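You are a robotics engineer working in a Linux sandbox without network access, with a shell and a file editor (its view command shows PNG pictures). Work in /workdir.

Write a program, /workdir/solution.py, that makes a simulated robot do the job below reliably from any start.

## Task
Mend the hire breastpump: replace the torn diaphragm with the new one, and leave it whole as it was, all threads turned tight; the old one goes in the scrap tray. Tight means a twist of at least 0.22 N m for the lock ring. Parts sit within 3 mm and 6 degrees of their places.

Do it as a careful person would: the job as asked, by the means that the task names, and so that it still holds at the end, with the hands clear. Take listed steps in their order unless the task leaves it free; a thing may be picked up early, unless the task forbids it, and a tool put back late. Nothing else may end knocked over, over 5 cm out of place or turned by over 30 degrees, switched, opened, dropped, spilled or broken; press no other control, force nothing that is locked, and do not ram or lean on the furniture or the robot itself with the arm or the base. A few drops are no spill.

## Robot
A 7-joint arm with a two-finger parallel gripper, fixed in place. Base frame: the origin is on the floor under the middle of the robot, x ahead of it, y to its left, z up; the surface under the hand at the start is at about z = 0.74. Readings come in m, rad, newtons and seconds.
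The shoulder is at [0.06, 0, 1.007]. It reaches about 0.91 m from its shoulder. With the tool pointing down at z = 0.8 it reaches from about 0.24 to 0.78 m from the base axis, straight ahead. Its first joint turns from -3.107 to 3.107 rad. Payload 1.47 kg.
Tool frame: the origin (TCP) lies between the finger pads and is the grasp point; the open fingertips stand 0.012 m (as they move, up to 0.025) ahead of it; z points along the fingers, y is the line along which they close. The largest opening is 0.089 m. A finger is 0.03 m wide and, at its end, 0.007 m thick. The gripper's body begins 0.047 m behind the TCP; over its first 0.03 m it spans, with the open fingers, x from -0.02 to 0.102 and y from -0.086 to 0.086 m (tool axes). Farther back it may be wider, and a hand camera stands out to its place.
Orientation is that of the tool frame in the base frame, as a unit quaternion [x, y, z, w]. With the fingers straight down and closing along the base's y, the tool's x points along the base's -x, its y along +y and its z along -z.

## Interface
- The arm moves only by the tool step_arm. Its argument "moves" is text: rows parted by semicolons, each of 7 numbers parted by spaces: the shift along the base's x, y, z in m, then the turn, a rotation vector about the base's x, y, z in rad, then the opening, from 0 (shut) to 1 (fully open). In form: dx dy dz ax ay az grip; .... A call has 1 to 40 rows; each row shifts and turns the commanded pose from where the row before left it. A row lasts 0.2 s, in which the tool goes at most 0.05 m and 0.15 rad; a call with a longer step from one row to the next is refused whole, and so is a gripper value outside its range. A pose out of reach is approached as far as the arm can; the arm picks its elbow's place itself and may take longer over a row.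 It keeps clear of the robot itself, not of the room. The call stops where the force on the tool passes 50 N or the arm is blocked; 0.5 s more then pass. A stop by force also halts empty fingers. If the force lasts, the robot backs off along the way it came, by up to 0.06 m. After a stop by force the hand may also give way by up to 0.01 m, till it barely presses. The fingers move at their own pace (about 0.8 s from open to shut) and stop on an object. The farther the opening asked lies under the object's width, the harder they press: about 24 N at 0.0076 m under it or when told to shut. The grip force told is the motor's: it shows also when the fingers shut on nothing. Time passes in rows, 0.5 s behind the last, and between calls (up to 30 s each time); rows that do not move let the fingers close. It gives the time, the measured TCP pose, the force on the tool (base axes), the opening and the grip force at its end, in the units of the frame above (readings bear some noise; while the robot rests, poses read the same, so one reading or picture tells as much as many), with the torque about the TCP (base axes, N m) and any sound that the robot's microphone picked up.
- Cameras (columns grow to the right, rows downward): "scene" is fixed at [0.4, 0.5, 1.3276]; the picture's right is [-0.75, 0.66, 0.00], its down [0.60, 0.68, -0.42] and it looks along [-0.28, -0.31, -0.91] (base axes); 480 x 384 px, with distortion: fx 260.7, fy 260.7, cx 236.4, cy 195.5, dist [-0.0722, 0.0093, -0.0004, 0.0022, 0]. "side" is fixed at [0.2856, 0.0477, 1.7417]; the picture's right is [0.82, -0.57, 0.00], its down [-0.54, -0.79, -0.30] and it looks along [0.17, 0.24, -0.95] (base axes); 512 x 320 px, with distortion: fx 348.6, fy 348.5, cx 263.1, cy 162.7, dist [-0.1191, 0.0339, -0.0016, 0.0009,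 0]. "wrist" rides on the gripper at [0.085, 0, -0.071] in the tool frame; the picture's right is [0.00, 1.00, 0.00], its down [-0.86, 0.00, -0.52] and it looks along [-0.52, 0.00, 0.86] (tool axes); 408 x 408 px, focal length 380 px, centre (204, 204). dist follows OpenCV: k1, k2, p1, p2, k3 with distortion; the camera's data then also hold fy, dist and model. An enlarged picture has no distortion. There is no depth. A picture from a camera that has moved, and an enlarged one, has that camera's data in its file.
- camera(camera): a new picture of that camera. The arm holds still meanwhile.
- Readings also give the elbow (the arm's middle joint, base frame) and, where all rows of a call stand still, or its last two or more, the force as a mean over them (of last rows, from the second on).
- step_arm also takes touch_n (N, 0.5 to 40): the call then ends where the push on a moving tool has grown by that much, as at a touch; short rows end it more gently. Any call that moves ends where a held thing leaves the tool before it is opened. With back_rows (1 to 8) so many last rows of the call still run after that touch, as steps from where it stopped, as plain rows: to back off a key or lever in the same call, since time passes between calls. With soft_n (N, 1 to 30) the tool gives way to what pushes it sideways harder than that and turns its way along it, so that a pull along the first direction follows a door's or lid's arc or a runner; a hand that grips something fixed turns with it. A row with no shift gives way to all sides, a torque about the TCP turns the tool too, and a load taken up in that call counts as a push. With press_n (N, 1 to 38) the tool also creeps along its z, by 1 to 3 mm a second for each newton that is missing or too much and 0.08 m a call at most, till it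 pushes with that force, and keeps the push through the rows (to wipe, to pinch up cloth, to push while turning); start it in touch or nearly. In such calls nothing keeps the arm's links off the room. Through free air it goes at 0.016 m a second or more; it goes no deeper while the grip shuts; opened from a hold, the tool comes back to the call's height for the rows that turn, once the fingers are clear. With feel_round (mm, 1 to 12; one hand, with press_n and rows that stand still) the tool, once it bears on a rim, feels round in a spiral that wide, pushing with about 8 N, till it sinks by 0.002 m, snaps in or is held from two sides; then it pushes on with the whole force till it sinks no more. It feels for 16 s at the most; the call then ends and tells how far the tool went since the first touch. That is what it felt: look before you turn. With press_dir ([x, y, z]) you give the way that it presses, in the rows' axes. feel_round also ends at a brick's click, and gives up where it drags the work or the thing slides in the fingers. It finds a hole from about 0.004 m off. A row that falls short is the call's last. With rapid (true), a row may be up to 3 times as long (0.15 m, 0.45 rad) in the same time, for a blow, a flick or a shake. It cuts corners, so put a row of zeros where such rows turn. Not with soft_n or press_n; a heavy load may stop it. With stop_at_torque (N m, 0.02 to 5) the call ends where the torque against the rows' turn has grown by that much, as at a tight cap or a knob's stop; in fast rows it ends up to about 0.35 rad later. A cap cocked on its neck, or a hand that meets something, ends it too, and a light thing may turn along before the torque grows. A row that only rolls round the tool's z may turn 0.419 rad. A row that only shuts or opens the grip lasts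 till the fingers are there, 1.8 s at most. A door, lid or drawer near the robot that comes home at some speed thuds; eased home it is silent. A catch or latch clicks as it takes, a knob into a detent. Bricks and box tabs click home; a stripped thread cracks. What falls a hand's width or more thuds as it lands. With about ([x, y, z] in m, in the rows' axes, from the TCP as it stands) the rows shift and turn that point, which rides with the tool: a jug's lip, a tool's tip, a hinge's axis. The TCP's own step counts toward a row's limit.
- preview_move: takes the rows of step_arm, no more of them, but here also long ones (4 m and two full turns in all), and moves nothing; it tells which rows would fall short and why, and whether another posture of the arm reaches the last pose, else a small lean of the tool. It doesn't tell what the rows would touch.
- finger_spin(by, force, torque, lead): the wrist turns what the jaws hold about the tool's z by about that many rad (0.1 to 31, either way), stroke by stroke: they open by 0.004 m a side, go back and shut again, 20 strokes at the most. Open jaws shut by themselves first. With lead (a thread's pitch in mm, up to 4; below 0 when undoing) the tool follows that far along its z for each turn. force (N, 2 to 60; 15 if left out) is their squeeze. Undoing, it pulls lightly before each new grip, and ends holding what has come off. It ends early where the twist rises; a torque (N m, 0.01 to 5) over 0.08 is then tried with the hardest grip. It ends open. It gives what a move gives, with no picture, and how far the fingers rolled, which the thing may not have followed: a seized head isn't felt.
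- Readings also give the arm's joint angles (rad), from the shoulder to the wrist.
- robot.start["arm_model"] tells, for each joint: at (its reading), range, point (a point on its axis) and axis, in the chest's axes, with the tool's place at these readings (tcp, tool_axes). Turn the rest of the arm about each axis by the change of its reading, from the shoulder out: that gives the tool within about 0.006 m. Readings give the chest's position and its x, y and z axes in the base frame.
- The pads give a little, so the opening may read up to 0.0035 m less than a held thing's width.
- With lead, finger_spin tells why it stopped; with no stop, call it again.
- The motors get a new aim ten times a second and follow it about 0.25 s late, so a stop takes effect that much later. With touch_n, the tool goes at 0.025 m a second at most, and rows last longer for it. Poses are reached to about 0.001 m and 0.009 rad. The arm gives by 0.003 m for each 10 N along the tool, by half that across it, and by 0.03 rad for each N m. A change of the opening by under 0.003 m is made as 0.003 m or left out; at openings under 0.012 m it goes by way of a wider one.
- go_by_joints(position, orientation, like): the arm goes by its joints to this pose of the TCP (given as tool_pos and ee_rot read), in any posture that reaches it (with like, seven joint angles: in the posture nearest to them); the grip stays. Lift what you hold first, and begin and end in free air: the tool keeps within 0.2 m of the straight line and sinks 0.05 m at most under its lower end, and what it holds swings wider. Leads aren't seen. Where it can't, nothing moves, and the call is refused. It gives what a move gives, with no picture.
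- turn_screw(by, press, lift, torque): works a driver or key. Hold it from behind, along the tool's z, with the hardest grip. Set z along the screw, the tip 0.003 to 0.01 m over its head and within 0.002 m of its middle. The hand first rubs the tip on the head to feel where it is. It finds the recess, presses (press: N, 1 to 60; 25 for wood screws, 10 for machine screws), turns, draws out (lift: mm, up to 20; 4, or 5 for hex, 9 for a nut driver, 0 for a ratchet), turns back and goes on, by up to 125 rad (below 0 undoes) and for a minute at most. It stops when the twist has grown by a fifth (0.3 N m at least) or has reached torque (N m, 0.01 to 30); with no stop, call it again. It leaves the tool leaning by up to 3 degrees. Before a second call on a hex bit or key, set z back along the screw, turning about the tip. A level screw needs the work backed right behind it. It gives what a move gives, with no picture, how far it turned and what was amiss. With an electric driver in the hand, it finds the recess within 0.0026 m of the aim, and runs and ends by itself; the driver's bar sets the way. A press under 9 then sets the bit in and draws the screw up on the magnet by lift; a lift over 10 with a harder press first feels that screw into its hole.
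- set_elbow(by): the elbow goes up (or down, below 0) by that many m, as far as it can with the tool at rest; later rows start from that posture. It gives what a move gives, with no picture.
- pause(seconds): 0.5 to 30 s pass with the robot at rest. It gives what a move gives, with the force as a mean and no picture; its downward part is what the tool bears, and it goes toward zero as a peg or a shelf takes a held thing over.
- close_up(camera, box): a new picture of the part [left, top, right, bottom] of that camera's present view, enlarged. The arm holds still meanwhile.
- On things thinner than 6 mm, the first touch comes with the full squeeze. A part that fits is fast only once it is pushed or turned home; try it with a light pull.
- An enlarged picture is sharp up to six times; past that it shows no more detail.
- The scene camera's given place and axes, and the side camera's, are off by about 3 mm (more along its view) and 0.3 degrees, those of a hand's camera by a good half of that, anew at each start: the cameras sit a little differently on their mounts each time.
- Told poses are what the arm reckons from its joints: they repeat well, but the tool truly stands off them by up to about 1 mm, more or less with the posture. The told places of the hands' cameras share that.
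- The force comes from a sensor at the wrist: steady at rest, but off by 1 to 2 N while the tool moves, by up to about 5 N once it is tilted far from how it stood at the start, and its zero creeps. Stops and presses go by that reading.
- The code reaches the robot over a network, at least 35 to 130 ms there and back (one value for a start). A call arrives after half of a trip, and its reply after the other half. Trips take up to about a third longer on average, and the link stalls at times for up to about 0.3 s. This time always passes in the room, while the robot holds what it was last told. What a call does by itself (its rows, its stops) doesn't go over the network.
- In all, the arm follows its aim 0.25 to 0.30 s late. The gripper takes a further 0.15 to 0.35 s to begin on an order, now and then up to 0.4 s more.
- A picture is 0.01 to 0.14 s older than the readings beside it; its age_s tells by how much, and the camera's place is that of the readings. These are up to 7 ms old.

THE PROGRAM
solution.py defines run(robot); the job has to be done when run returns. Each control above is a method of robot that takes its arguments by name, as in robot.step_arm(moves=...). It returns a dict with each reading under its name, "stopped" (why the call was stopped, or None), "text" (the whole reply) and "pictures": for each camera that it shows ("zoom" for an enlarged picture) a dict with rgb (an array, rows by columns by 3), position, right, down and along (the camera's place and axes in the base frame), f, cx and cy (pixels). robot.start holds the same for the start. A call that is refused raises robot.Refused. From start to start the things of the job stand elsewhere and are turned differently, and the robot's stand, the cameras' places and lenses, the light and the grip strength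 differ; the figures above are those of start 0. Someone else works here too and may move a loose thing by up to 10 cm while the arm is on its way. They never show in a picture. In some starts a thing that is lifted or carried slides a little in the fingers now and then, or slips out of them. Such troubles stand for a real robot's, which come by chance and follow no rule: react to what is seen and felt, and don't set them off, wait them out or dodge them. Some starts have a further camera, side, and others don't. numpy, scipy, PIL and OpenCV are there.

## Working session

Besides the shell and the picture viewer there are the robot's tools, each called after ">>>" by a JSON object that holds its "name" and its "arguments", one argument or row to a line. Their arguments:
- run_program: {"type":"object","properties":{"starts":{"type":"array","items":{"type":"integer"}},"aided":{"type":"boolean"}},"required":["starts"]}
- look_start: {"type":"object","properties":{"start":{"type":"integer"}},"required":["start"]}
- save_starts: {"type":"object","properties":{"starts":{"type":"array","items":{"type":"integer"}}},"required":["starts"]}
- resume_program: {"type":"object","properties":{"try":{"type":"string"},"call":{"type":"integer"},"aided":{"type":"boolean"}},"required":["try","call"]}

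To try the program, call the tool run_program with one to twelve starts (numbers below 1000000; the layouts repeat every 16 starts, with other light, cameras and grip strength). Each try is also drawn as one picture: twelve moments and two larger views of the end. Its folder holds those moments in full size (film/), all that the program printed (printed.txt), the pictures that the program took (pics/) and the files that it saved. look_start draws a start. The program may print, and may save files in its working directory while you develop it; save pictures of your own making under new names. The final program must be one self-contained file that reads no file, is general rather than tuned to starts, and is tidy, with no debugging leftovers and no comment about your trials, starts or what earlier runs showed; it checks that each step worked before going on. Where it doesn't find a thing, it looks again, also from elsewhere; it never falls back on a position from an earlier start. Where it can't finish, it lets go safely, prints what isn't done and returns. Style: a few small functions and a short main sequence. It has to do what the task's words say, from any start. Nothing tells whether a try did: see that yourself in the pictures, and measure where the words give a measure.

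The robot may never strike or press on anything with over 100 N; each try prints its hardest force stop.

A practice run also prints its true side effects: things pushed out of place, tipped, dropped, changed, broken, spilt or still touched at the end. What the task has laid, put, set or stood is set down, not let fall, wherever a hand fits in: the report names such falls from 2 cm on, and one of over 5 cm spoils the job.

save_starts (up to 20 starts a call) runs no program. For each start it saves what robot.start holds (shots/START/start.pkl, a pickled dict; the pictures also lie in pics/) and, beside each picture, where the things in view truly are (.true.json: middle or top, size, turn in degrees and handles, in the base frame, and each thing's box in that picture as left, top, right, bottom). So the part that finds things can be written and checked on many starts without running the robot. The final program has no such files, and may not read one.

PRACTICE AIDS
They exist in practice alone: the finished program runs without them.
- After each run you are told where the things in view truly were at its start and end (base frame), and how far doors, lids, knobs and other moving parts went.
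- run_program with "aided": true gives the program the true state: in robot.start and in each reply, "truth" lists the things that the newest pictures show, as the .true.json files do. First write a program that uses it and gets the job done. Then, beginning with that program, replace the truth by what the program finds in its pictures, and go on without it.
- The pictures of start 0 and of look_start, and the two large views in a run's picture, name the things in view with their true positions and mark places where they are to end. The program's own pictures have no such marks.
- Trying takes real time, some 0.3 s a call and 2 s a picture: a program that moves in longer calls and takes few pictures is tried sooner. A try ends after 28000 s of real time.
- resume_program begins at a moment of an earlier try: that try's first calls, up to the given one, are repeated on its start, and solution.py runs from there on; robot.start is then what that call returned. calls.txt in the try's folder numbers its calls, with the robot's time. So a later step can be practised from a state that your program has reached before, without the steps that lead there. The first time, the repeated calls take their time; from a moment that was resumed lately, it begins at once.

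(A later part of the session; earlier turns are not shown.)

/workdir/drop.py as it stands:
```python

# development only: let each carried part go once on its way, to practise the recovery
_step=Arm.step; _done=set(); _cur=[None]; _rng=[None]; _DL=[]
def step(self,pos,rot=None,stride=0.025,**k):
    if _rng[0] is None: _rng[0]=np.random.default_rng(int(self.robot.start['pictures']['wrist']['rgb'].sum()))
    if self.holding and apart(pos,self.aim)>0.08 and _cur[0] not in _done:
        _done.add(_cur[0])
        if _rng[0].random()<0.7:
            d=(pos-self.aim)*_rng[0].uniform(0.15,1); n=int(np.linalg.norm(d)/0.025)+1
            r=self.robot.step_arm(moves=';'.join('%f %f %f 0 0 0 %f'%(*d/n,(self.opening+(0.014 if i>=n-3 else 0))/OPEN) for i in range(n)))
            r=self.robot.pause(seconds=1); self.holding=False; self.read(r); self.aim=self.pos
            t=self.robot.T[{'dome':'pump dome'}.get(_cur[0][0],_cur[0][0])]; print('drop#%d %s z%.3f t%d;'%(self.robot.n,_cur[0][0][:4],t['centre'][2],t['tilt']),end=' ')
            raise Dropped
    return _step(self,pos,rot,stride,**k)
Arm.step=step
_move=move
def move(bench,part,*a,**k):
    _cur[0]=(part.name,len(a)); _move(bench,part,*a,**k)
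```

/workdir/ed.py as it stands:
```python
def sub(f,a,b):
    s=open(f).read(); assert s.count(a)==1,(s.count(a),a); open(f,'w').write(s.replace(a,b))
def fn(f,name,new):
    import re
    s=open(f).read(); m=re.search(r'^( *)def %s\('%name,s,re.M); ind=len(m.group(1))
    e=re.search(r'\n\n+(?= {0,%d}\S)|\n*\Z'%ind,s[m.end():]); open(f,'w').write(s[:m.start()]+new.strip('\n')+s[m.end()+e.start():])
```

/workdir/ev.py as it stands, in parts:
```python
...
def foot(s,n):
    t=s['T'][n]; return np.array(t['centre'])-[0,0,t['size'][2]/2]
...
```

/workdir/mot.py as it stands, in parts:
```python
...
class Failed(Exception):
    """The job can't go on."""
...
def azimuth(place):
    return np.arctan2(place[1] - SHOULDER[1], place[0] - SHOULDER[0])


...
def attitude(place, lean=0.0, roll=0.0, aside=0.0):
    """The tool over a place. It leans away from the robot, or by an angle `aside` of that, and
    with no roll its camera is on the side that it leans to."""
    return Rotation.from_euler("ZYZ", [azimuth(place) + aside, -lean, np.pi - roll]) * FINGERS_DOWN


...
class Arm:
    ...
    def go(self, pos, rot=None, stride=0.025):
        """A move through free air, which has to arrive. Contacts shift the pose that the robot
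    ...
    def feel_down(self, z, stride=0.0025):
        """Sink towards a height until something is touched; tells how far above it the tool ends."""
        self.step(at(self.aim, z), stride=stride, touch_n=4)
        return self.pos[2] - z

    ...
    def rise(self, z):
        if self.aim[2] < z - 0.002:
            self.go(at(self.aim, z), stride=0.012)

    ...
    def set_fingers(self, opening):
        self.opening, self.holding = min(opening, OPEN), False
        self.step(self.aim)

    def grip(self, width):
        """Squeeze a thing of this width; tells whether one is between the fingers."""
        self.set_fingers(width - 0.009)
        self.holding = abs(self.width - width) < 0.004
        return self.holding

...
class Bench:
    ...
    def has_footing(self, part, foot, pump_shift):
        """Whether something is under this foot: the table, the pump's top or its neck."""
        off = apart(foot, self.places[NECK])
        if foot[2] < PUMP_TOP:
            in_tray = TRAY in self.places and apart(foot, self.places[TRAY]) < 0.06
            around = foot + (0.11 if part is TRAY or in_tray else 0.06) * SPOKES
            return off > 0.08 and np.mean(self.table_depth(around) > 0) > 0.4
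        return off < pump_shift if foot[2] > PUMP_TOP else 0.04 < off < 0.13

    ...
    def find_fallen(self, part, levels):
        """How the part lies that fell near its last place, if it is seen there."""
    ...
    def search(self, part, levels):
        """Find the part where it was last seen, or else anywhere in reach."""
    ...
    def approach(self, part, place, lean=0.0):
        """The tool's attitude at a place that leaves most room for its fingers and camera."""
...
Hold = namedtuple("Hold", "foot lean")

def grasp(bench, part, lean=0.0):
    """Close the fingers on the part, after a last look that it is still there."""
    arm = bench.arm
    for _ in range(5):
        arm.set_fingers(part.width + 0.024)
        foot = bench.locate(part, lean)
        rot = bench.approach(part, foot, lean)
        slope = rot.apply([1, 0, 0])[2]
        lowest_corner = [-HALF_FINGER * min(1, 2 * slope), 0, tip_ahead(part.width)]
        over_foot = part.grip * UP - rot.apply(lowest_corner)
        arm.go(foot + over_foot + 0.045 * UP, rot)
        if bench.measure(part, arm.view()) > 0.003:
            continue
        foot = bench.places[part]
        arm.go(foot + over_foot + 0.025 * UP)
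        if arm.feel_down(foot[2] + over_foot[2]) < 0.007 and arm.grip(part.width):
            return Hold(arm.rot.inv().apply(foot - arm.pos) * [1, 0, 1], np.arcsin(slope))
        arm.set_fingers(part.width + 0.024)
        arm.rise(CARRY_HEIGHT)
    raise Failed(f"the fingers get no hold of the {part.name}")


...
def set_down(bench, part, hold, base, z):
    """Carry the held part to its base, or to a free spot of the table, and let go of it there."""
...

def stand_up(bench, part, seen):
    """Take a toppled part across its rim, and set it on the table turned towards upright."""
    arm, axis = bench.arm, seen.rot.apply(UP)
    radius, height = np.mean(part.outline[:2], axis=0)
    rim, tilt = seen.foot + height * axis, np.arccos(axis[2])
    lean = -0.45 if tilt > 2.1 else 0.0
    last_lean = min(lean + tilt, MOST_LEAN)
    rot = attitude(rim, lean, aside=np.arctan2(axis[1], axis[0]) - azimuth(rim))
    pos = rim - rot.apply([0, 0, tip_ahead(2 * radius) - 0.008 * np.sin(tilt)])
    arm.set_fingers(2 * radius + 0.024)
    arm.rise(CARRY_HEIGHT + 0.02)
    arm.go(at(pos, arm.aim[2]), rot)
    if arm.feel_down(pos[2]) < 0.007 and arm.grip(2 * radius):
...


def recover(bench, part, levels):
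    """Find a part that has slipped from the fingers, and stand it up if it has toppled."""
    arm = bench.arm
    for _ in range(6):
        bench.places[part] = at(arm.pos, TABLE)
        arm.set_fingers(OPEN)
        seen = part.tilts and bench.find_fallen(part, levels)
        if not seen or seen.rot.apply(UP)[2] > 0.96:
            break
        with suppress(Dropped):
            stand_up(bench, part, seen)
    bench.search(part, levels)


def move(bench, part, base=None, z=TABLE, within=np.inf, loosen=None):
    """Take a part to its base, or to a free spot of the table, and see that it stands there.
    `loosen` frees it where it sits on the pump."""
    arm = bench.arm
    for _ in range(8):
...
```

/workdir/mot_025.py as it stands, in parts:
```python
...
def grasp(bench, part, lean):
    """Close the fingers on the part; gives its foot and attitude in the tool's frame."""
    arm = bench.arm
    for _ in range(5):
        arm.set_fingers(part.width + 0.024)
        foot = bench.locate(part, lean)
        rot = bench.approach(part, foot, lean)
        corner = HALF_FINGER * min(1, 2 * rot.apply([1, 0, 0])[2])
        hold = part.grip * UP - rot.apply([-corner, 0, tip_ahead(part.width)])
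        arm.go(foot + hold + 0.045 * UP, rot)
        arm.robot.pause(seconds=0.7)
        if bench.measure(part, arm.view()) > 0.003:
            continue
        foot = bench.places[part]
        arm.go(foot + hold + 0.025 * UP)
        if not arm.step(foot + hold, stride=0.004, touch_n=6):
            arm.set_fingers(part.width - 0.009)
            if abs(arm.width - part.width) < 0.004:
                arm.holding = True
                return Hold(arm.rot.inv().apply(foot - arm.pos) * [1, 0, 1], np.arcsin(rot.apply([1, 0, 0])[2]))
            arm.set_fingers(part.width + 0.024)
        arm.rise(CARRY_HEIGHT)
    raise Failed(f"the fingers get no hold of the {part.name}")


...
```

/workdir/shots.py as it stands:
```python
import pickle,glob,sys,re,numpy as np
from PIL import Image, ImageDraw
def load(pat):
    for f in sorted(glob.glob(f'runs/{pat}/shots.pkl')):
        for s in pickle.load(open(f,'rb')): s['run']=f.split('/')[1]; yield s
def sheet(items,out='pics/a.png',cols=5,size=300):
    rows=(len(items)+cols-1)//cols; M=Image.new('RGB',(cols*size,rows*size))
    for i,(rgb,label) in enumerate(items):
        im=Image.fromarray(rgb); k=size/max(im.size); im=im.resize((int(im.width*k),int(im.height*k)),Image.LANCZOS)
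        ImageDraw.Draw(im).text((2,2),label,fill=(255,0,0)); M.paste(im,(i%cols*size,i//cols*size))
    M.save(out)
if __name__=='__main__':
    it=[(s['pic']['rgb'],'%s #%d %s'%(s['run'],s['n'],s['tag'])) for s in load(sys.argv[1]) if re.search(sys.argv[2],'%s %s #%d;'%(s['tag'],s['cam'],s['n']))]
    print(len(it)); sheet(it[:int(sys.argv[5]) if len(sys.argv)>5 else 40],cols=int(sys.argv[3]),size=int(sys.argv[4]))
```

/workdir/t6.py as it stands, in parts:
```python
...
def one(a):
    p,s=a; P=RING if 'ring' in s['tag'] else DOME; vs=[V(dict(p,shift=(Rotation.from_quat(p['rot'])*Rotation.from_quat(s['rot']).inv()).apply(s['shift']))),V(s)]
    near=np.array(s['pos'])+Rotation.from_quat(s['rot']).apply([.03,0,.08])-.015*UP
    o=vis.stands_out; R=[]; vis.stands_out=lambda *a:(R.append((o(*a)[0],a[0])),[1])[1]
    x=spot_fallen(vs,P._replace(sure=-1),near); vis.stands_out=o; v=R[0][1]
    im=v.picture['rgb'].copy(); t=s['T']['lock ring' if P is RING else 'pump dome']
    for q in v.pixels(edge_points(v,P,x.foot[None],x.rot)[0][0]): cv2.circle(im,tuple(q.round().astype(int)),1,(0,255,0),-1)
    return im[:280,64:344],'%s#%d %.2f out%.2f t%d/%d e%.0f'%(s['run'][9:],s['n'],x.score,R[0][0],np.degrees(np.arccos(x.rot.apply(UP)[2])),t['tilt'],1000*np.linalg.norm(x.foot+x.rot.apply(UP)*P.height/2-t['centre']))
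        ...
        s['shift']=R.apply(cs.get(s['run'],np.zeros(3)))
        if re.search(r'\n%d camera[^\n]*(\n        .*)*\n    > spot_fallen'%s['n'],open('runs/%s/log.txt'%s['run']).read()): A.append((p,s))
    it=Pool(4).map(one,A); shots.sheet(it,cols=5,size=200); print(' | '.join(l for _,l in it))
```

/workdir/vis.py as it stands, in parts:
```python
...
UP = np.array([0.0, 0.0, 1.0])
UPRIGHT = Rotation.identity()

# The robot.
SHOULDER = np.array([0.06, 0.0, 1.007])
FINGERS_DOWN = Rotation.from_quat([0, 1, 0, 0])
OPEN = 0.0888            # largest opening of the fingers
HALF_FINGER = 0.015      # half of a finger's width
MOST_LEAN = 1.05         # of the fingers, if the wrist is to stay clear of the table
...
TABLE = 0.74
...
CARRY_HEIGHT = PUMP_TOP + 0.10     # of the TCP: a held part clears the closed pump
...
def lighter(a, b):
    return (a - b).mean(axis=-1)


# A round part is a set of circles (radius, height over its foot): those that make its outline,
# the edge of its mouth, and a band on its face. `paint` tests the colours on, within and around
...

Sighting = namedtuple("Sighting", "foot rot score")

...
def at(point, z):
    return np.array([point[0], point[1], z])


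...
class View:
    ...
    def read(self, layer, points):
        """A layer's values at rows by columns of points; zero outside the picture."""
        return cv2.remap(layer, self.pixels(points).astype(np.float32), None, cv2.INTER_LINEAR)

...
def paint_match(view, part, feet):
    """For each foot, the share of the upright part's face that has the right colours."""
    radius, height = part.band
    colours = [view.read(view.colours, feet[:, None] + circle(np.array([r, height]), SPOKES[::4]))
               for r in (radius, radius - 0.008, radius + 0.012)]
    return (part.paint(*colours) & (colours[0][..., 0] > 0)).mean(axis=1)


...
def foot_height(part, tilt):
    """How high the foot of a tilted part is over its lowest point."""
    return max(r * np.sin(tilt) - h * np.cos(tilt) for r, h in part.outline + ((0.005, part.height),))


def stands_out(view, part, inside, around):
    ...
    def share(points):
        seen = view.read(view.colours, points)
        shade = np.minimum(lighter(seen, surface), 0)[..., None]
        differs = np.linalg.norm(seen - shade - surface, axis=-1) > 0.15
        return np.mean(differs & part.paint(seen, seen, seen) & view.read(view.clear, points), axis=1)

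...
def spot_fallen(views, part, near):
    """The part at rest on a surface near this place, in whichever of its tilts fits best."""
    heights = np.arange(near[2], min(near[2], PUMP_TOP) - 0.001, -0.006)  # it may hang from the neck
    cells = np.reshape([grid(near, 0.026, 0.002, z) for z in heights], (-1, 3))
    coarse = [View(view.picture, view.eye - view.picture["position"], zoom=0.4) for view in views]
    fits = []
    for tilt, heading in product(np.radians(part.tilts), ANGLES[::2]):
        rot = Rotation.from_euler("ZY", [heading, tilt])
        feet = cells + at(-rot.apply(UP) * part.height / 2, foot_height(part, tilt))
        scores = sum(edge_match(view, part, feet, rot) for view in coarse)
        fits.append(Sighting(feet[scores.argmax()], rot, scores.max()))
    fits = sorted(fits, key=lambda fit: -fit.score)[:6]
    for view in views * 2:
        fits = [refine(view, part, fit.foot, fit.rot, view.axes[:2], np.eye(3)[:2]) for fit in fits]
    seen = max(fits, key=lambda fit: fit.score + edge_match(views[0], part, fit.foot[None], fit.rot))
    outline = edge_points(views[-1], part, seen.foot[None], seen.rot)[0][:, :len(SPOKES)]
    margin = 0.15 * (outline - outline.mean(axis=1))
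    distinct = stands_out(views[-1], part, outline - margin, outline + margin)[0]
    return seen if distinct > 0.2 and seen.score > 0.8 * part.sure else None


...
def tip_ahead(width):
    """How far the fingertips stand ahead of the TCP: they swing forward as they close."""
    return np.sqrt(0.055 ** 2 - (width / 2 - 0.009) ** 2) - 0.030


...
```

>>> {"name": "run_program", "arguments": {
  "starts": [18,19,21,22,23,24],
  "aided": true
}}

```text
start 18: the program ran to its end; ended at 290 s after 118 calls; force stops 0; side effects: none; picture: runs/079_start18/film.png
truly, at the start (base frame, m): hire breastpump middle [0.438, 0.241, 0.782], turned -17.0 degrees; new diaphragm middle [0.186, 0.479, 0.754], turned -67.0 degrees; pump dome middle [0.442, 0.252, 0.843], turned -17.0 degrees; lock ring middle [0.442, 0.253, 0.824], turned -17.0 degrees; torn diaphragm middle [0.442, 0.252, 0.827], turned -17.0 degrees; scrap top [0.714, 0.205, 0.744], turned -45.0 degrees; scrap tray middle [0.714, 0.205, 0.754], turned -45.0 degrees
truly, at the end (base frame, m): hire breastpump middle [0.438, 0.241, 0.782], turned -17.0 degrees; new diaphragm middle [0.186, 0.479, 0.754], turned -67.0 degrees; pump dome middle [0.442, 0.252, 0.844], turned -17.0 degrees; lock ring middle [0.258, 0.342, 0.77], turned -98.0 degrees; torn diaphragm middle [0.442, 0.253, 0.828], turned -17.0 degrees; scrap top [0.714, 0.205, 0.744], turned -45.0 degrees
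drop#45 lock z0.816 t180; Stopped: the lock ring is nowhere to be seen. Not done: take off the lock ring, take off the dome, scrap the torn diaphragm, seat the new diaphragm, put the dome back, screw the lock ring tight

start 19: the program ran to its end; ended at 389 s after 196 calls; force stops 0; side effects: none; picture: runs/079_start19/film.png
truly, at the start (base frame, m): hire breastpump middle [0.345, 0.097, 0.782], turned -80.0 degrees; new diaphragm middle [0.532, 0.05, 0.754], turned -98.0 degrees; pump dome middle [0.357, 0.099, 0.843], turned -80.0 degrees; lock ring middle [0.357, 0.099, 0.824], turned -80.0 degrees; torn diaphragm middle [0.357, 0.099, 0.827], turned -80.0 degrees; scrap top [0.55, -0.31, 0.744], turned -90.0 degrees; scrap tray middle [0.55, -0.31, 0.754], turned -90.0 degrees; leaflet middle [0.687, -0.005, 0.873], turned -89.0 degrees
truly, at the end (base frame, m): hire breastpump middle [0.346, 0.095, 0.782], turned -80.0 degrees; new diaphragm middle [0.532, 0.05, 0.754], turned -98.0 degrees; pump dome middle [0.356, 0.31, 0.757], turned 43.0 degrees; lock ring middle [0.447, -0.091, 0.748], turned 69.0 degrees; torn diaphragm middle [0.376, 0.054, 0.829], turned -90.0 degrees; scrap top [0.55, -0.31, 0.744], turned -90.0 degrees; leaflet middle [0.687, -0.005, 0.873], turned -89.0 degrees; scrap tray middle [0.55, -0.31, 0.754], turned -90.0 degrees
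drop#73 dome z0.757 t0; drop#161 torn z0.829 t29; Stopped: the fingers get no hold of the torn diaphragm. Not done: scrap the torn diaphragm, seat the new diaphragm, put the dome back, screw the lock ring tight

start 21: the program ran to its end; ended at 949 s after 424 calls; force stops 0; side effects: none; picture: runs/079_start21/film.png
truly, at the start (base frame, m): hire breastpump middle [0.505, 0.099, 0.782], turned -134.0 degrees; new diaphragm middle [0.819, 0.355, 0.754], turned 142.0 degrees; pump dome middle [0.514, 0.09, 0.843], turned -134.0 degrees; lock ring middle [0.514, 0.09, 0.824], turned -134.0 degrees; torn diaphragm middle [0.514, 0.09, 0.827], turned -134.0 degrees; scrap top [0.65, -0.26, 0.744], turned -90.0 degrees; scrap tray middle [0.65, -0.26, 0.754], turned -90.0 degrees
truly, at the end (base frame, m): hire breastpump middle [0.505, 0.099, 0.782], turned -135.0 degrees; new diaphragm middle [0.513, 0.09, 0.828], turned -163.0 degrees; pump dome middle [0.513, 0.09, 0.843], turned -7.0 degrees; lock ring middle [0.514, 0.09, 0.824], turned -27.0 degrees; torn diaphragm middle [0.648, -0.261, 0.758], turned -99.0 degrees; scrap top [0.65, -0.26, 0.744], turned -90.0 degrees; leaflet middle [0.874, -0.033, 0.873], turned -80.0 degrees
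drop#45 lock z0.816 t180; drop#214 dome z0.825 t0; drop#281 torn z0.824 t7; drop#366 lock z0.748 t0; The pump is mended.

start 22: the program ran to its end; ended at 372 s after 188 calls; force stops 0; side effects: none; picture: runs/079_start22/film.png
truly, at the start (base frame, m): hire breastpump middle [0.412, 0.397, 0.782], turned -19.0 degrees; new diaphragm middle [0.287, 0.692, 0.754], turned -91.0 degrees; pump dome middle [0.416, 0.409, 0.843], turned -19.0 degrees; lock ring middle [0.416, 0.409, 0.824], turned -19.0 degrees; torn diaphragm middle [0.416, 0.409, 0.827], turned -19.0 degrees; scrap top [0.679, 0.311, 0.744], turned -45.0 degrees; scrap tray middle [0.679, 0.311, 0.754], turned -45.0 degrees
truly, at the end (base frame, m): hire breastpump middle [0.412, 0.397, 0.782], turned -19.0 degrees; new diaphragm middle [0.287, 0.692, 0.754], turned -91.0 degrees; pump dome middle [0.505, 0.218, 0.757], turned -65.0 degrees; lock ring middle [0.225, 0.499, 0.748], turned -20.0 degrees; torn diaphragm middle [0.46, 0.39, 0.828], turned -23.0 degrees; scrap top [0.679, 0.311, 0.744], turned -45.0 degrees; scrap tray middle [0.679, 0.311, 0.754], turned -45.0 degrees; leaflet middle [0.657, 0.633, 0.873], turned -55.0 degrees
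drop#44 lock z0.839 t51; drop#153 torn z0.828 t23; Stopped: the fingers get no hold of the torn diaphragm. Not done: scrap the torn diaphragm, seat the new diaphragm, put the dome back, screw the lock ring tight

start 23: the program ran to its end; ended at 849 s after 411 calls; force stops 0; side effects: none; picture: runs/079_start23/film.png
truly, at the start (base frame, m): hire breastpump middle [0.44, 0.005, 0.782], turned -33.0 degrees; new diaphragm middle [0.729, 0.263, 0.754], turned -160.0 degrees; pump dome middle [0.446, 0.015, 0.843], turned -33.0 degrees; lock ring middle [0.446, 0.015, 0.824], turned -33.0 degrees; torn diaphragm middle [0.446, 0.015, 0.827], turned -33.0 degrees; scrap top [0.55, -0.36, 0.744], turned -90.0 degrees; scrap tray middle [0.55, -0.36, 0.754], turned -90.0 degrees; leaflet middle [0.769, -0.142, 0.873], turned -102.0 degrees
truly, at the end (base frame, m): hire breastpump middle [0.439, 0.003, 0.782], turned -30.0 degrees; new diaphragm middle [0.444, 0.014, 0.828], turned -179.0 degrees; pump dome middle [0.423, -0.137, 0.761], turned -15.0 degrees; lock ring middle [0.451, 0.228, 0.748], turned 115.0 degrees; torn diaphragm middle [0.55, -0.362, 0.758], turned 8.0 degrees; scrap top [0.55, -0.36, 0.744], turned -90.0 degrees; scrap tray middle [0.55, -0.36, 0.754], turned -90.0 degrees; leaflet middle [0.769, -0.142, 0.873], turned -102.0 degrees
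drop#45 lock z0.748 t180; drop#193 dome z0.825 t0; drop#248 torn z0.822 t0; drop#310 dome z0.761 t107; Stopped: the dome can't be made out. Not done: put the dome back, screw the lock ring tight

start 24: the program ran to its end; ended at 1031 s after 543 calls; force stops 0; side effects: none; picture: runs/079_start24/film.png
truly, at the start (base frame, m): hire breastpump middle [0.476, 0.207, 0.782], turned -54.0 degrees; new diaphragm middle [0.278, 0.381, 0.754], turned 11.0 degrees; pump dome middle [0.486, 0.214, 0.843], turned -54.0 degrees; lock ring middle [0.486, 0.214, 0.824], turned -54.0 degrees; torn diaphragm middle [0.486, 0.214, 0.827], turned -54.0 degrees; scrap top [0.714, 0.134, 0.744], turned -45.0 degrees; scrap tray middle [0.714, 0.134, 0.754], turned -45.0 degrees; leaflet middle [0.744, 0.394, 0.873], turned -40.0 degrees
truly, at the end (base frame, m): hire breastpump middle [0.476, 0.207, 0.782], turned -54.0 degrees; new diaphragm middle [0.486, 0.214, 0.828], turned 46.0 degrees; pump dome middle [0.487, 0.213, 0.844], turned -129.0 degrees; lock ring middle [0.499, 0.202, 0.849], turned 65.0 degrees; torn diaphragm middle [0.714, 0.135, 0.758], turned -70.0 degrees; scrap top [0.715, 0.134, 0.744], turned -45.0 degrees; scrap tray middle [0.715, 0.134, 0.754], turned -45.0 degrees; leaflet middle [0.748, 0.398, 0.873], turned -41.0 degrees
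drop#45 lock z0.841 t37; drop#128 dome z0.825 t0; drop#230 dome z0.761 t107; drop#302 lock z0.751 t175; Stopped: the fingers get no hold of the lock ring. Not done: screw the lock ring tight
```

```bash
cd /workdir
show(){ ./lf $1 | awk -v n="^$2 " '$0~n{f=1} f' | grep '>\|##\|STOP' | grep -v 'set_down\|lower\|held' | cut -c1-66 | head -$3; echo; }; show 079_start18 45 9; show 079_start19 161 6; show 079_start23 310 6; show 079_start24 302 12; ./lf 079_start24 | grep -B3 'leaflet' | tail -5 | cut -c1-110
```

```text
## recover lock ring
    > spot_fallen lock ring .93 err[ .1  .2 16.7] tilt178
## stand_up lock ring
67 {'touch_n': 4} t202 [.2393,.3444,.7809] F[-.3,-.7,.4] w.0589/27
    > spot_fallen lock ring NONE
## let_go 

## recover torn d
    > spot torn d .65 err[-2.2  3.4 -6.5] tilt0
## grasp torn d
    > spot torn d .68 err[-2.3  3.5 -6.5] tilt0
    > spot torn d .73 err[-6.3  9.7 -6.5] tilt0
    > spot torn d .83 err[-4.1  4.4 -6.5] tilt0

## recover dome
    > spot_fallen dome NONE
    > spot_fallen dome NONE
    > spot_fallen dome NONE
    > spot dome .41 err[-.9 14.6 -4. ] tilt0
## grasp dome

## recover lock ring
    > spot_fallen lock ring .94 err[ 2.1  2.6 15. ] tilt179
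## stand_up lock ring
316 {'touch_n': 4} t663 [.5901,.1049,.8273] F[-.2,-.7,.6] w.0840/0
    > spot_fallen lock ring .93 err[ 2.5  2.3 14.9] tilt179
## stand_up lock ring
332 {'touch_n': 4} t705 [.5907,.1063,.8274] F[-.6,-.5,.5] w.0840/1
    > spot_fallen lock ring .93 err[ 1.9  2.5 15. ] tilt180
## stand_up lock ring
347 {'touch_n': 4} t745 [.5976,.1229,.8272] F[-.5,.1,.4] w.0840/0 
    > spot_fallen lock ring .93 err[ 2.1  2.3 15.3] tilt179
## stand_up lock ring

--
131 go_by_joints t306 [.3935,.2814,1.0803] F[-.3,-.3,-.2] w.0889/0
133  t309 [.5659,.4305,1.0405] F[-.3,-.3,-.6] w.0889/0 ['out of reach,approached as far as the arm can: row 15
134 {'touch_n': 5} t317 [.5686,.4362,.8649] F[-.1,-.2,-.7] w.0889/0 STOP:stopped in row 19: touch
  leaflet [.748,.398,.873] tilt0 yaw-41
```

```bash
cd /workdir && python3 - <<'EOF'
from ed import *
sub('mot.py','''    rot = attitude(rim, lean, aside=np.arctan2(axis[1], axis[0]) - azimuth(rim))
''','''    way = axis if tilt < 2.9 else bench.approach(part, bench.places[part]).apply([1, 0, 0])
    rot = attitude(rim, lean, aside=np.arctan2(way[1], way[0]) - azimuth(rim))
''')
s=open('vis.py').read()
a=s.index('# A round part is a set'); b=s.index('Sighting = ')
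s=s[:a]+'''# A round part is a set of circles (radius, height over its foot): those that make its `outline`,
# the edge of its `mouth`, and a `band` on its face. `tint` tests that band's colour and `shading`
# its lightness against the core within and the ground around. A match counts from the score `sure`
# on. The fingers take the part where it is `width` wide, their tips `grip` over its foot. After a
# fall it may rest in any of its `tilts` (degrees).
Part = namedtuple("Part", "name sure width grip height tilts outline mouth band tint shading",
                  defaults=[None] * 7 + [lambda band, core, around: True])

RING = Part("lock ring", sure=0.5, width=0.060, grip=0.002, height=0.017,
            tilts=(0, 20, 35, 50, 90, 180), outline=((0.030, 0.0), (0.030, 0.015)),
            mouth=(0.0208, 0.017), band=(0.026, 0.017), tint=is_purple)
DOME = Part("dome", sure=0.33, width=0.040, grip=0.006, height=0.034, tilts=(0, 107, 147),
            outline=((0.026, 0.0), (0.026, 0.003), (0.020, 0.021), (0.015, 0.026)),
            mouth=(0.020, 0.003), band=(0.023, 0.003), tint=is_plain,
            shading=lambda band, core, around: lighter(band, core) < 0.25)
NEW = Part("new diaphragm", sure=0.6, width=0.012, grip=0.0155, height=0.029, tilts=(0, 18, 33),
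           outline=((0.026, 0.011), (0.026, 0.0135)),
           mouth=(0.019, 0.0135), band=(0.0225, 0.0135), tint=is_plain,
           shading=lambda band, core, around: (lighter(band, core) > 0.05)
           & (lighter(around, band) < 0.2))
TORN = NEW._replace(name="torn diaphragm", sure=0.4, tint=is_yellow, shading=RING.shading)
NECK = Part("neck", sure=0.5, width=0.052, outline=((0.026, 0.0), (0.026, 0.016)),
            mouth=(0.021, 0.016), band=(0.0235, 0.016), tint=is_plain,
            shading=lambda band, core, around: lighter(around, band) > 0.15)
TRAY = Part("scrap tray", sure=0.5, width=0.15)

'''+s[b:]
open('vis.py','w').write(s)
sub('vis.py','(part.paint(*colours) & (colours[0][..., 0] > 0))','(part.tint(colours[0]) & part.shading(*colours) & (colours[0][..., 0] > 0))')
sub('vis.py','part.paint(seen, seen, seen)','part.tint(seen)')
sub('mot.py','seen = part.tilts and bench.find_fallen','seen = bench.find_fallen')
sub('t6.py',"P=RING if 'ring' in s['tag'] else DOME","P=RING if 'ring' in s['tag'] else TORN if 'torn' in s['tag'] else NEW if 'new' in s['tag'] else DOME")
sub('t6.py',"'lock ring' if P is RING else 'pump dome'","'pump dome' if P is DOME else P.name")
sub('t6.py',"spot_fallen'%s['n']","spot_fallen.*NONE'%s['n']")
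EOF
python3 t6.py '079_start18'; python3 t6.py '079_start23'
```

```text
18#80 0.35 out0.67 t91/90 e1
23#203 0.12 out-0.25 t108/0 e76 | 23#320 0.40 out-0.29 t107/107 e247 | 23#327 0.36 out-0.21 t108/107 e231 | 23#335 0.39 out-0.15 t106/107 e6
```

View /workdir/pics/a.png

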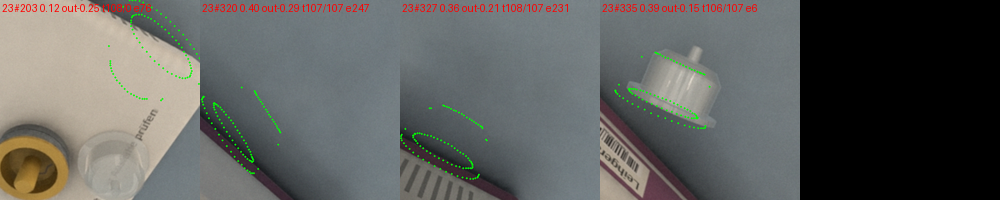

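```bash
cd /workdir && python3 - <<'EOF'
from ed import *
sub('vis.py','''    for view in views * 2:
''','''    views = sorted(views, key=lambda view: abs((view.eye - fits[0].foot) @ fits[0].rot.apply(UP)))
    for view in views * 2:  # the one that faces the part more squarely comes last
''')
sub('vis.py','seen.score > 0.8 * part.sure else None','seen.score > 0.6 * part.sure else None')
EOF
python3 t6.py '07[89]*'; ./mk drop.py
```

```text
18#47 0.93 out1.00 t51/52 e1 | 19#78 0.46 out-0.46 t107/107 e193 | 19#84 0.42 out-0.83 t107/107 e197 | 19#90 0.44 out-0.21 t108/107 e184 | 21#71 0.39 out0.96 t90/90 e3 | 22#46 0.95 out1.00 t48/50 e2 | 23#71 0.29 out0.50 t89/90 e4 | 24#48 0.94 out1.00 t47/49 e2 | 18#80 0.55 out0.98 t90/90 e1 | 21#224 0.29 out-0.54 t106/0 e233 | 21#231 0.17 out-0.52 t107/0 e119 | 21#238 0.62 out-0.52 t159/0 e107 | 23#203 0.12 out-0.25 t108/0 e76 | 23#320 0.43 out-0.29 t106/107 e250 | 23#327 0.36 out-0.21 t108/107 e231 | 23#335 0.39 out-0.15 t106/107 e6 | 24#141 0.26 out-0.15 t106/0 e67 | 24#149 0.41 out-0.29 t108/0 e181
```

>>> {"name": "run_program", "arguments": {
  "starts": [18,19,22,23,25,26],
  "aided": true
}}

```text
start 18: the program ran to its end; ended at 860 s after 406 calls; force stops 0; side effects: none; picture: runs/080_start18/film.png
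truly, at the start (base frame, m): hire breastpump middle [0.438, 0.241, 0.782], turned -17.0 degrees; new diaphragm middle [0.186, 0.479, 0.754], turned -67.0 degrees; pump dome middle [0.442, 0.252, 0.843], turned -17.0 degrees; lock ring middle [0.442, 0.253, 0.824], turned -17.0 degrees; torn diaphragm middle [0.442, 0.252, 0.827], turned -17.0 degrees; scrap top [0.714, 0.205, 0.744], turned -45.0 degrees; scrap tray middle [0.714, 0.205, 0.754], turned -45.0 degrees
truly, at the end (base frame, m): hire breastpump middle [0.438, 0.241, 0.782], turned -17.0 degrees; new diaphragm middle [0.442, 0.253, 0.828], turned -157.0 degrees; pump dome middle [0.486, 0.075, 0.761], turned -33.0 degrees; lock ring middle [0.253, 0.343, 0.748], turned 47.0 degrees; torn diaphragm middle [0.718, 0.209, 0.758], turned 38.0 degrees; scrap top [0.714, 0.205, 0.744], turned -45.0 degrees
drop#45 lock z0.840 t49; drop#147 torn z0.761 t32; drop#274 new  z0.754 t0; drop#324 dome z0.761 t107; Stopped: the arm doesn't reach [ 0.08 -0.24  0.91]. Not done: put the dome back, screw the lock ring tight

start 19: the program ran to its end; ended at 397 s after 179 calls; force stops 0; side effects: none; picture: runs/080_start19/film.png
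truly, at the start (base frame, m): hire breastpump middle [0.345, 0.097, 0.782], turned -80.0 degrees; new diaphragm middle [0.532, 0.05, 0.754], turned -98.0 degrees; pump dome middle [0.357, 0.099, 0.843], turned -80.0 degrees; lock ring middle [0.357, 0.099, 0.824], turned -80.0 degrees; torn diaphragm middle [0.357, 0.099, 0.827], turned -80.0 degrees; scrap top [0.55, -0.31, 0.744], turned -90.0 degrees; scrap tray middle [0.55, -0.31, 0.754], turned -90.0 degrees; leaflet middle [0.687, -0.005, 0.873], turned -89.0 degrees
truly, at the end (base frame, m): hire breastpump middle [0.344, 0.095, 0.782], turned -79.0 degrees; new diaphragm middle [0.532, 0.05, 0.754], turned -98.0 degrees; pump dome middle [0.359, 0.311, 0.757], turned -140.0 degrees; lock ring middle [0.446, -0.089, 0.748], turned 68.0 degrees; torn diaphragm middle [0.464, 0.279, 0.754], turned 2.0 degrees; scrap top [0.55, -0.31, 0.744], turned -90.0 degrees; leaflet middle [0.687, -0.005, 0.873], turned -89.0 degrees
drop#74 dome z0.757 t0; drop#139 torn z0.827 t16; Stopped: the torn diaphragm doesn't go into its place. Not done: scrap the torn diaphragm, seat the new diaphragm, put the dome back, screw the lock ring tight

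start 22: the program ran to its end; ended at 355 s after 184 calls; force stops 0; side effects: none; picture: runs/080_start22/film.png
truly, at the start (base frame, m): hire breastpump middle [0.412, 0.397, 0.782], turned -19.0 degrees; new diaphragm middle [0.287, 0.692, 0.754], turned -91.0 degrees; pump dome middle [0.416, 0.409, 0.843], turned -19.0 degrees; lock ring middle [0.416, 0.409, 0.824], turned -19.0 degrees; torn diaphragm middle [0.416, 0.409, 0.827], turned -19.0 degrees; scrap top [0.679, 0.311, 0.744], turned -45.0 degrees; scrap tray middle [0.679, 0.311, 0.754], turned -45.0 degrees
truly, at the end (base frame, m): hire breastpump middle [0.412, 0.397, 0.782], turned -19.0 degrees; new diaphragm middle [0.287, 0.692, 0.754], turned -91.0 degrees; pump dome middle [0.505, 0.219, 0.757], turned -64.0 degrees; lock ring middle [0.225, 0.5, 0.748], turned -23.0 degrees; torn diaphragm middle [0.455, 0.39, 0.829], turned -25.0 degrees; scrap top [0.679, 0.311, 0.744], turned -45.0 degrees; scrap tray middle [0.679, 0.311, 0.754], turned -45.0 degrees; leaflet middle [0.657, 0.633, 0.873], turned -55.0 degrees
drop#44 lock z0.840 t49; drop#147 torn z0.829 t33; Stopped: the fingers get no hold of the torn diaphragm. Not done: scrap the torn diaphragm, seat the new diaphragm, put the dome back, screw the lock ring tight

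start 23: the program ran to its end; ended at 577 s after 286 calls; force stops 0; side effects: none; picture: runs/080_start23/film.png
truly, at the start (base frame, m): hire breastpump middle [0.44, 0.005, 0.782], turned -33.0 degrees; new diaphragm middle [0.729, 0.263, 0.754], turned -160.0 degrees; pump dome middle [0.446, 0.015, 0.843], turned -33.0 degrees; lock ring middle [0.446, 0.015, 0.824], turned -33.0 degrees; torn diaphragm middle [0.446, 0.015, 0.827], turned -33.0 degrees; scrap top [0.55, -0.36, 0.744], turned -90.0 degrees; scrap tray middle [0.55, -0.36, 0.754], turned -90.0 degrees; leaflet middle [0.769, -0.142, 0.873], turned -102.0 degrees
truly, at the end (base frame, m): hire breastpump middle [0.44, 0.005, 0.782], turned -33.0 degrees; new diaphragm middle [0.729, 0.263, 0.754], turned -160.0 degrees; pump dome middle [0.446, -0.196, 0.757], turned 41.0 degrees; lock ring middle [0.447, 0.224, 0.748], turned 43.0 degrees; torn diaphragm middle [0.46, -0.032, 0.827], turned -42.0 degrees; scrap top [0.55, -0.36, 0.744], turned -90.0 degrees; leaflet middle [0.769, -0.142, 0.873], turned -102.0 degrees; scrap tray middle [0.55, -0.36, 0.754], turned -90.0 degrees
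drop#45 lock z0.816 t0; drop#104 dome z0.825 t0; drop#152 torn z0.829 t34; Stopped: the fingers get no hold of the torn diaphragm. Not done: scrap the torn diaphragm, seat the new diaphragm, put the dome back, screw the lock ring tight

start 25: the program ran to its end; ended at 996 s after 451 calls; force stops 0; side effects: none; picture: runs/080_start25/film.png
truly, at the start (base frame, m): hire breastpump middle [0.364, 0.21, 0.782], turned -35.0 degrees; new diaphragm middle [0.304, 0.441, 0.754], turned 43.0 degrees; pump dome middle [0.371, 0.22, 0.843], turned -35.0 degrees; lock ring middle [0.371, 0.22, 0.824], turned -35.0 degrees; torn diaphragm middle [0.371, 0.22, 0.827], turned -35.0 degrees; scrap top [0.679, 0.17, 0.744], turned -45.0 degrees
truly, at the end (base frame, m): 
drop#45 lock z0.893 t0; drop#232 dome z0.844 t0; drop#286 torn z0.828 t0; drop#367 new  z0.754 t0; Stopped: the fingers get no hold of the lock ring. Not done: screw the lock ring tight

start 26: the program ran to its end; ended at 643 s after 295 calls; force stops 0; side effects: hp old was dropped, not set down; picture: runs/080_start26/film.png
truly, at the start (base frame, m): hire breastpump middle [0.478, 0.221, 0.782], turned -21.0 degrees; new diaphragm middle [0.343, 0.395, 0.754], turned -33.0 degrees; pump dome middle [0.482, 0.233, 0.843], turned -21.0 degrees; lock ring middle [0.482, 0.233, 0.824], turned -21.0 degrees; torn diaphragm middle [0.482, 0.233, 0.827], turned -21.0 degrees; scrap top [0.75, 0.17, 0.744], turned -45.0 degrees
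truly, at the end (base frame, m): hire breastpump middle [0.478, 0.221, 0.782], turned -21.0 degrees; new diaphragm middle [0.343, 0.395, 0.754], turned -33.0 degrees; pump dome middle [0.432, 0.443, 0.757], turned -137.0 degrees; lock ring middle [0.572, 0.043, 0.748], turned 112.0 degrees; torn diaphragm middle [0.594, 0.177, 0.765], turned 50.0 degrees; scrap top [0.75, 0.17, 0.744], turned -45.0 degrees
drop#73 dome z0.757 t0; drop#149 torn z0.755 t143; Stopped: the torn diaphragm is nowhere to be seen. Not done: scrap the torn diaphragm, seat the new diaphragm, put the dome back, screw the lock ring tight
```

```bash
cd /workdir
./lf 080_start25 | sed -n '/## lower dome/,$p' | cut -c1-120 | head -24; show(){ ./lf $1 | awk -v n="^$2 " '$0~n{f=1} f' | grep '>\|##\|STOP' | grep -v 'set_down\|lower\|held' | cut -c1-66 | head -$3; echo; }; show 080_start18 324 5; show 080_start19 139 4;  show 080_start22 147 4; show 080_start23 152 6
```

```text
## recover dome
    > spot dome NONE
    > spot dome NONE
    > spot dome NONE
    > spot dome NONE

## recover torn d
    > spot_fallen torn d .98 err[-2.5  4.7 -.5] tilt17
## stand_up torn d
161 {'touch_n': 4} t363 [.4591,.2751,.7716] F[-.2,-.2,.0] w.0505/2

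## recover torn d
    > spot torn d .75 err[-5.2  2.3 -6.5] tilt0
## grasp torn d
    > spot torn d .79 err[-5.4  2.5 -6.5] tilt0

## recover torn d
    > spot_fallen torn d .97 err[-4.2  7.4  1.3] tilt33
## stand_up torn d
    > spot_fallen torn d .98 err[-3.5  7.6  . ] tilt33
## stand_up torn d
    > spot_fallen torn d .98 err[-3.5  7.6  .1] tilt34
```

```bash
cd /workdir && ./lf 080_start25 | tail -62 | head -15 | cut -c1-110; ./lf 080_start25 | grep 'lock ring \[' | tail -2; echo; ./lf 080_start19 | awk '/^15[0-9] /{f=1} /^163 /{f=0} f' | cut -c1-100 | head -16; echo; ./lf 080_start23 | awk '/## stand_up torn/{n++} n==1' | head -8 | cut -c1-100
```

```text
396  t922 [.3465,.2013,.9028] F[-.9,.0,1.0] w.0124/24
    > spot neck .91 err[ .5 -.4  . ] tilt0
398  t924 [.3713,.2196,.8944] F[-1.4,-.6,.3] w.0124/23
## lower neck
399 {'touch_n': 4} t928 [.3717,.22,.8587] F[-1.4,-.2,1.1] w.0124/23 STOP:stopped in row 17: touch
400 {'press_n': 8,'press_dir': [0,0,-1],'feel_round': 4} t930 [.37,.219,.8527] F[-.7,-.3,.9] w.0124/23 STOP:st
401  t931 [.3697,.2191,.8546] F[-.5,-.2,.6] w.0124/24
402  t933 [.3697,.2191,.8547] F[-.7,-.4,1.0] w.0320/0
403  t934 [.3695,.2188,.8996] F[-.8,-.6,.7] w.0320/0
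404  t935 [.3469,.2016,.9078] F[-.8,.2,.1] w.0320/0
    > spot new d .97 err[  66.3 -222.2   73.5] tilt0
## grasp dome
406  t937 [.3472,.2018,.9078] F[-.6,.4,.2] w.0641/0
407  t940 [.2095,.3427,.9076] F[-.6,.0,.6] w.0641/0
408  t941 [.2108,.3415,.8346] F[-.8,-.1,.9] w.0641/0
  lock ring [.444,.422,.802] tilt162 yaw5 rel[-3.8 -.2 13.8]
  lock ring [.443,.422,.757] tilt163 yaw5 rel[-4.1 -.  14.1]

150  t339 [.3436,.0622,.9022] F[.0,-.1,-.3] w.0760/0
151  t341 [.3433,.0618,.9272] F[.0,.0,-.4] w.0760/0
152  t342 [.3742,.0548,.9271] F[.0,.2,-.4] w.0760/0
153 {'touch_n': 4} t350 [.3747,.0545,.8419] F[.2,-.1,-.2] w.0760/0
154  t351 [.3747,.0544,.8417] F[.4,-.4,-.2] w.0480/10
  torn d [.375,.054,.825] tilt9 yaw-88 rel[ .6 -.  16.7]
## set_down torn d
155  t353 [.3742,.0548,.9069] F[.1,.0,-.6] w.0505/23
  torn d [.375,.054,.891] tilt8 yaw-88 rel[ 1.2 -.2 15.9]
156  t357 [.4402,.2617,.9062] F[-.3,-.2,-.7] w.0505/23
  torn d [.441,.262,.89] tilt9 yaw0 rel[ .9  .2 16.2]
157  t357 [.4381,.2604,.9078] F[-.2,.1,-.5] w.0505/23
  torn d [.439,.261,.892] tilt8 yaw1 rel[ 1.1  .  15.8]
158  t359 [.4384,.2612,.8353] F[.1,-.1,-.1] w.0505/23
  torn d [.439,.261,.819] tilt8 yaw1 rel[ .4  .5 16.3]
160  t360 [.4592,.275,.8007] F[.0,.0,-.3] w.0505/23

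## stand_up torn d
163  t344 [.4313,-.0111,.9022] F[.0,.3,.5] w.0759/0
164  t345 [.4314,-.0112,.9274] F[-.1,.4,.2] w.0759/0
165  t347 [.4578,-.0259,.927] F[-.1,.3,.3] w.0759/0
166 {'touch_n': 4} t354 [.4575,-.0257,.8421] F[.0,.3,.5] w.0759/0
167  t356 [.4575,-.0258,.8422] F[.2,.1,.6] w.0437/1
  torn d [.458,-.027,.83] tilt34 yaw-41 rel[ 1.3 -.1 12.2]
168  t358 [.4575,-.0258,.8421] F[.1,.3,.5] w.0888/0
```

```bash
cd /workdir && python3 - <<'EOF'
from ed import *
fn('mot.py','stand_up','''def stand_up(bench, part, seen):
    """Take a toppled part across its rim, or a soft one by its stem, and set it on the table
    turned towards upright."""
    arm, axis = bench.arm, seen.rot.apply(UP)
    tilt = np.arccos(axis[2])
    lean = -0.45 if tilt > 2.1 else 0.0
    last_lean = min(lean + tilt, MOST_LEAN)
    way = axis if tilt < 2.9 else bench.approach(part, bench.places[part]).apply([1, 0, 0])
    rot = attitude(seen.foot, lean, aside=np.arctan2(way[1], way[0]) - azimuth(seen.foot))
    if part in (NEW, TORN):
        width, pos = part.width, seen.foot + grip_offset(part, rot, axis)
    else:
        radius, height = np.mean(part.outline[:2], axis=0)
        width = 2 * radius
        pos = seen.foot + height * axis - rot.apply([0, 0, tip_ahead(width) - 0.008 * np.sin(tilt)])
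    arm.set_fingers(width + 0.024)
    arm.rise(CARRY_HEIGHT + 0.02)
    arm.go(at(pos, arm.aim[2]), rot)
    if arm.feel_down(pos[2]) < 0.007 and arm.grip(width):
        hold = Hold(arm.rot.inv().apply(seen.foot - arm.pos) * [1, 0, 1], last_lean)
        set_down(bench, part, hold, None, TABLE + foot_height(part, tilt + lean - last_lean))
''')
sub('mot.py','''        slope = rot.apply([1, 0, 0])[2]
        lowest_corner = [-HALF_FINGER * min(1, 2 * slope), 0, tip_ahead(part.width)]
        over_foot = part.grip * UP - rot.apply(lowest_corner)
''','''        over_foot = grip_offset(part, rot)
''')
sub('mot.py','* [1, 0, 1], np.arcsin(slope))','* [1, 0, 1], np.arcsin(rot.apply([1, 0, 0])[2]))')
sub('mot.py','''def grasp(bench''','''def grip_offset(part, rot, axis=UP):
    """From the part's foot to the TCP. Fingers that lean against its axis take it with a corner."""
    slope = rot.apply([1, 0, 0]) @ axis
    return part.grip * axis - rot.apply([-HALF_FINGER * min(1, 2 * slope), 0, tip_ahead(part.width)])


def grasp(bench''')
sub('mot.py','0.04 < off < 0.13','0.03 < off < 0.13')
EOF
./lf 080_start25 | awk '/^45 /{f=1} /## grasp dome/{f=0} f' | grep '>\|## [srg][ter]a' | grep -v held | sed -e 's/err\[[^]]*\]//' -e 's/lock ring//' | tr -s ' \n' ' ' | cut -c1-900; echo;  ./lf 080_start25 | tail -45 | grep '>\|STOP' | cut -c1-70 | tail -4; python3 shots.py 080_start25 'ring.* wrist #([5-9].|1..);' 8 150 16
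```

```text
 > spot_fallen .90 tilt180 ## stand_up > spot_fallen .64 tilt88 ## stand_up > spot_fallen .92 tilt179 ## stand_up > spot_fallen .50 tilt86 ## stand_up > spot_fallen .91 tilt178 ## stand_up > spot_fallen .57 tilt89 ## stand_up > spot .88 tilt0 ## grasp > spot .86 tilt0 > spot .75 tilt0 > spot .87 tilt0 

    > spot lock ring .87 err[ 2.3  4.  -8.5] tilt0
    > spot lock ring .77 err[-1.6  1.  -8.5] tilt0
    > spot lock ring .81 err[ 2.4  3.  -8.5] tilt0
    > spot lock ring .79 err[-1.8  .8 -8.5] tilt0
9
```

View /workdir/pics/a.png

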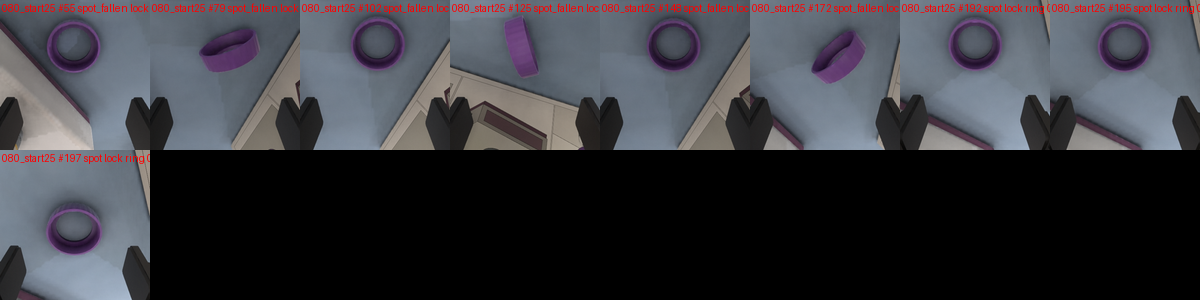

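```bash
cd /workdir && python3 - <<'EOF'
from ed import *
fn('mot.py','recover','''def recover(bench, part, levels):
    """Find a part that has slipped from the fingers, and stand it up if it has toppled."""
    arm, facing = bench.arm, np.zeros(3)
    for _ in range(6):
        bench.places[part] = at(arm.pos, TABLE)
        arm.set_fingers(OPEN)
        seen = bench.find_fallen(part, levels)
        axis = seen.rot.apply(UP) if seen else UP
        if axis[2] > 0.96:
            bench.search(part, levels)
            return
        if part is RING and axis @ facing < -0.5:  # its sides look alike; it faces as it was stood
            seen = Sighting(seen.foot + part.height * axis, seen.rot * UPSIDE_DOWN, seen.score)
        with suppress(Dropped):
            stand_up(bench, part, seen)
        facing = at(arm.rot.apply(UP), 0)
    raise Failed(f"the {part.name} can't be stood up")
''')
sub('vis.py','FINGERS_DOWN = Rotation.from_quat([0, 1, 0, 0])\n','')
sub('vis.py','UPRIGHT = Rotation.identity()\n','UPRIGHT = Rotation.identity()\nUPSIDE_DOWN = Rotation.from_quat([0, 1, 0, 0])\n')
sub('mot.py','FINGERS_DOWN','UPSIDE_DOWN')
EOF
./mk drop.py
```

```text
(no output)
```

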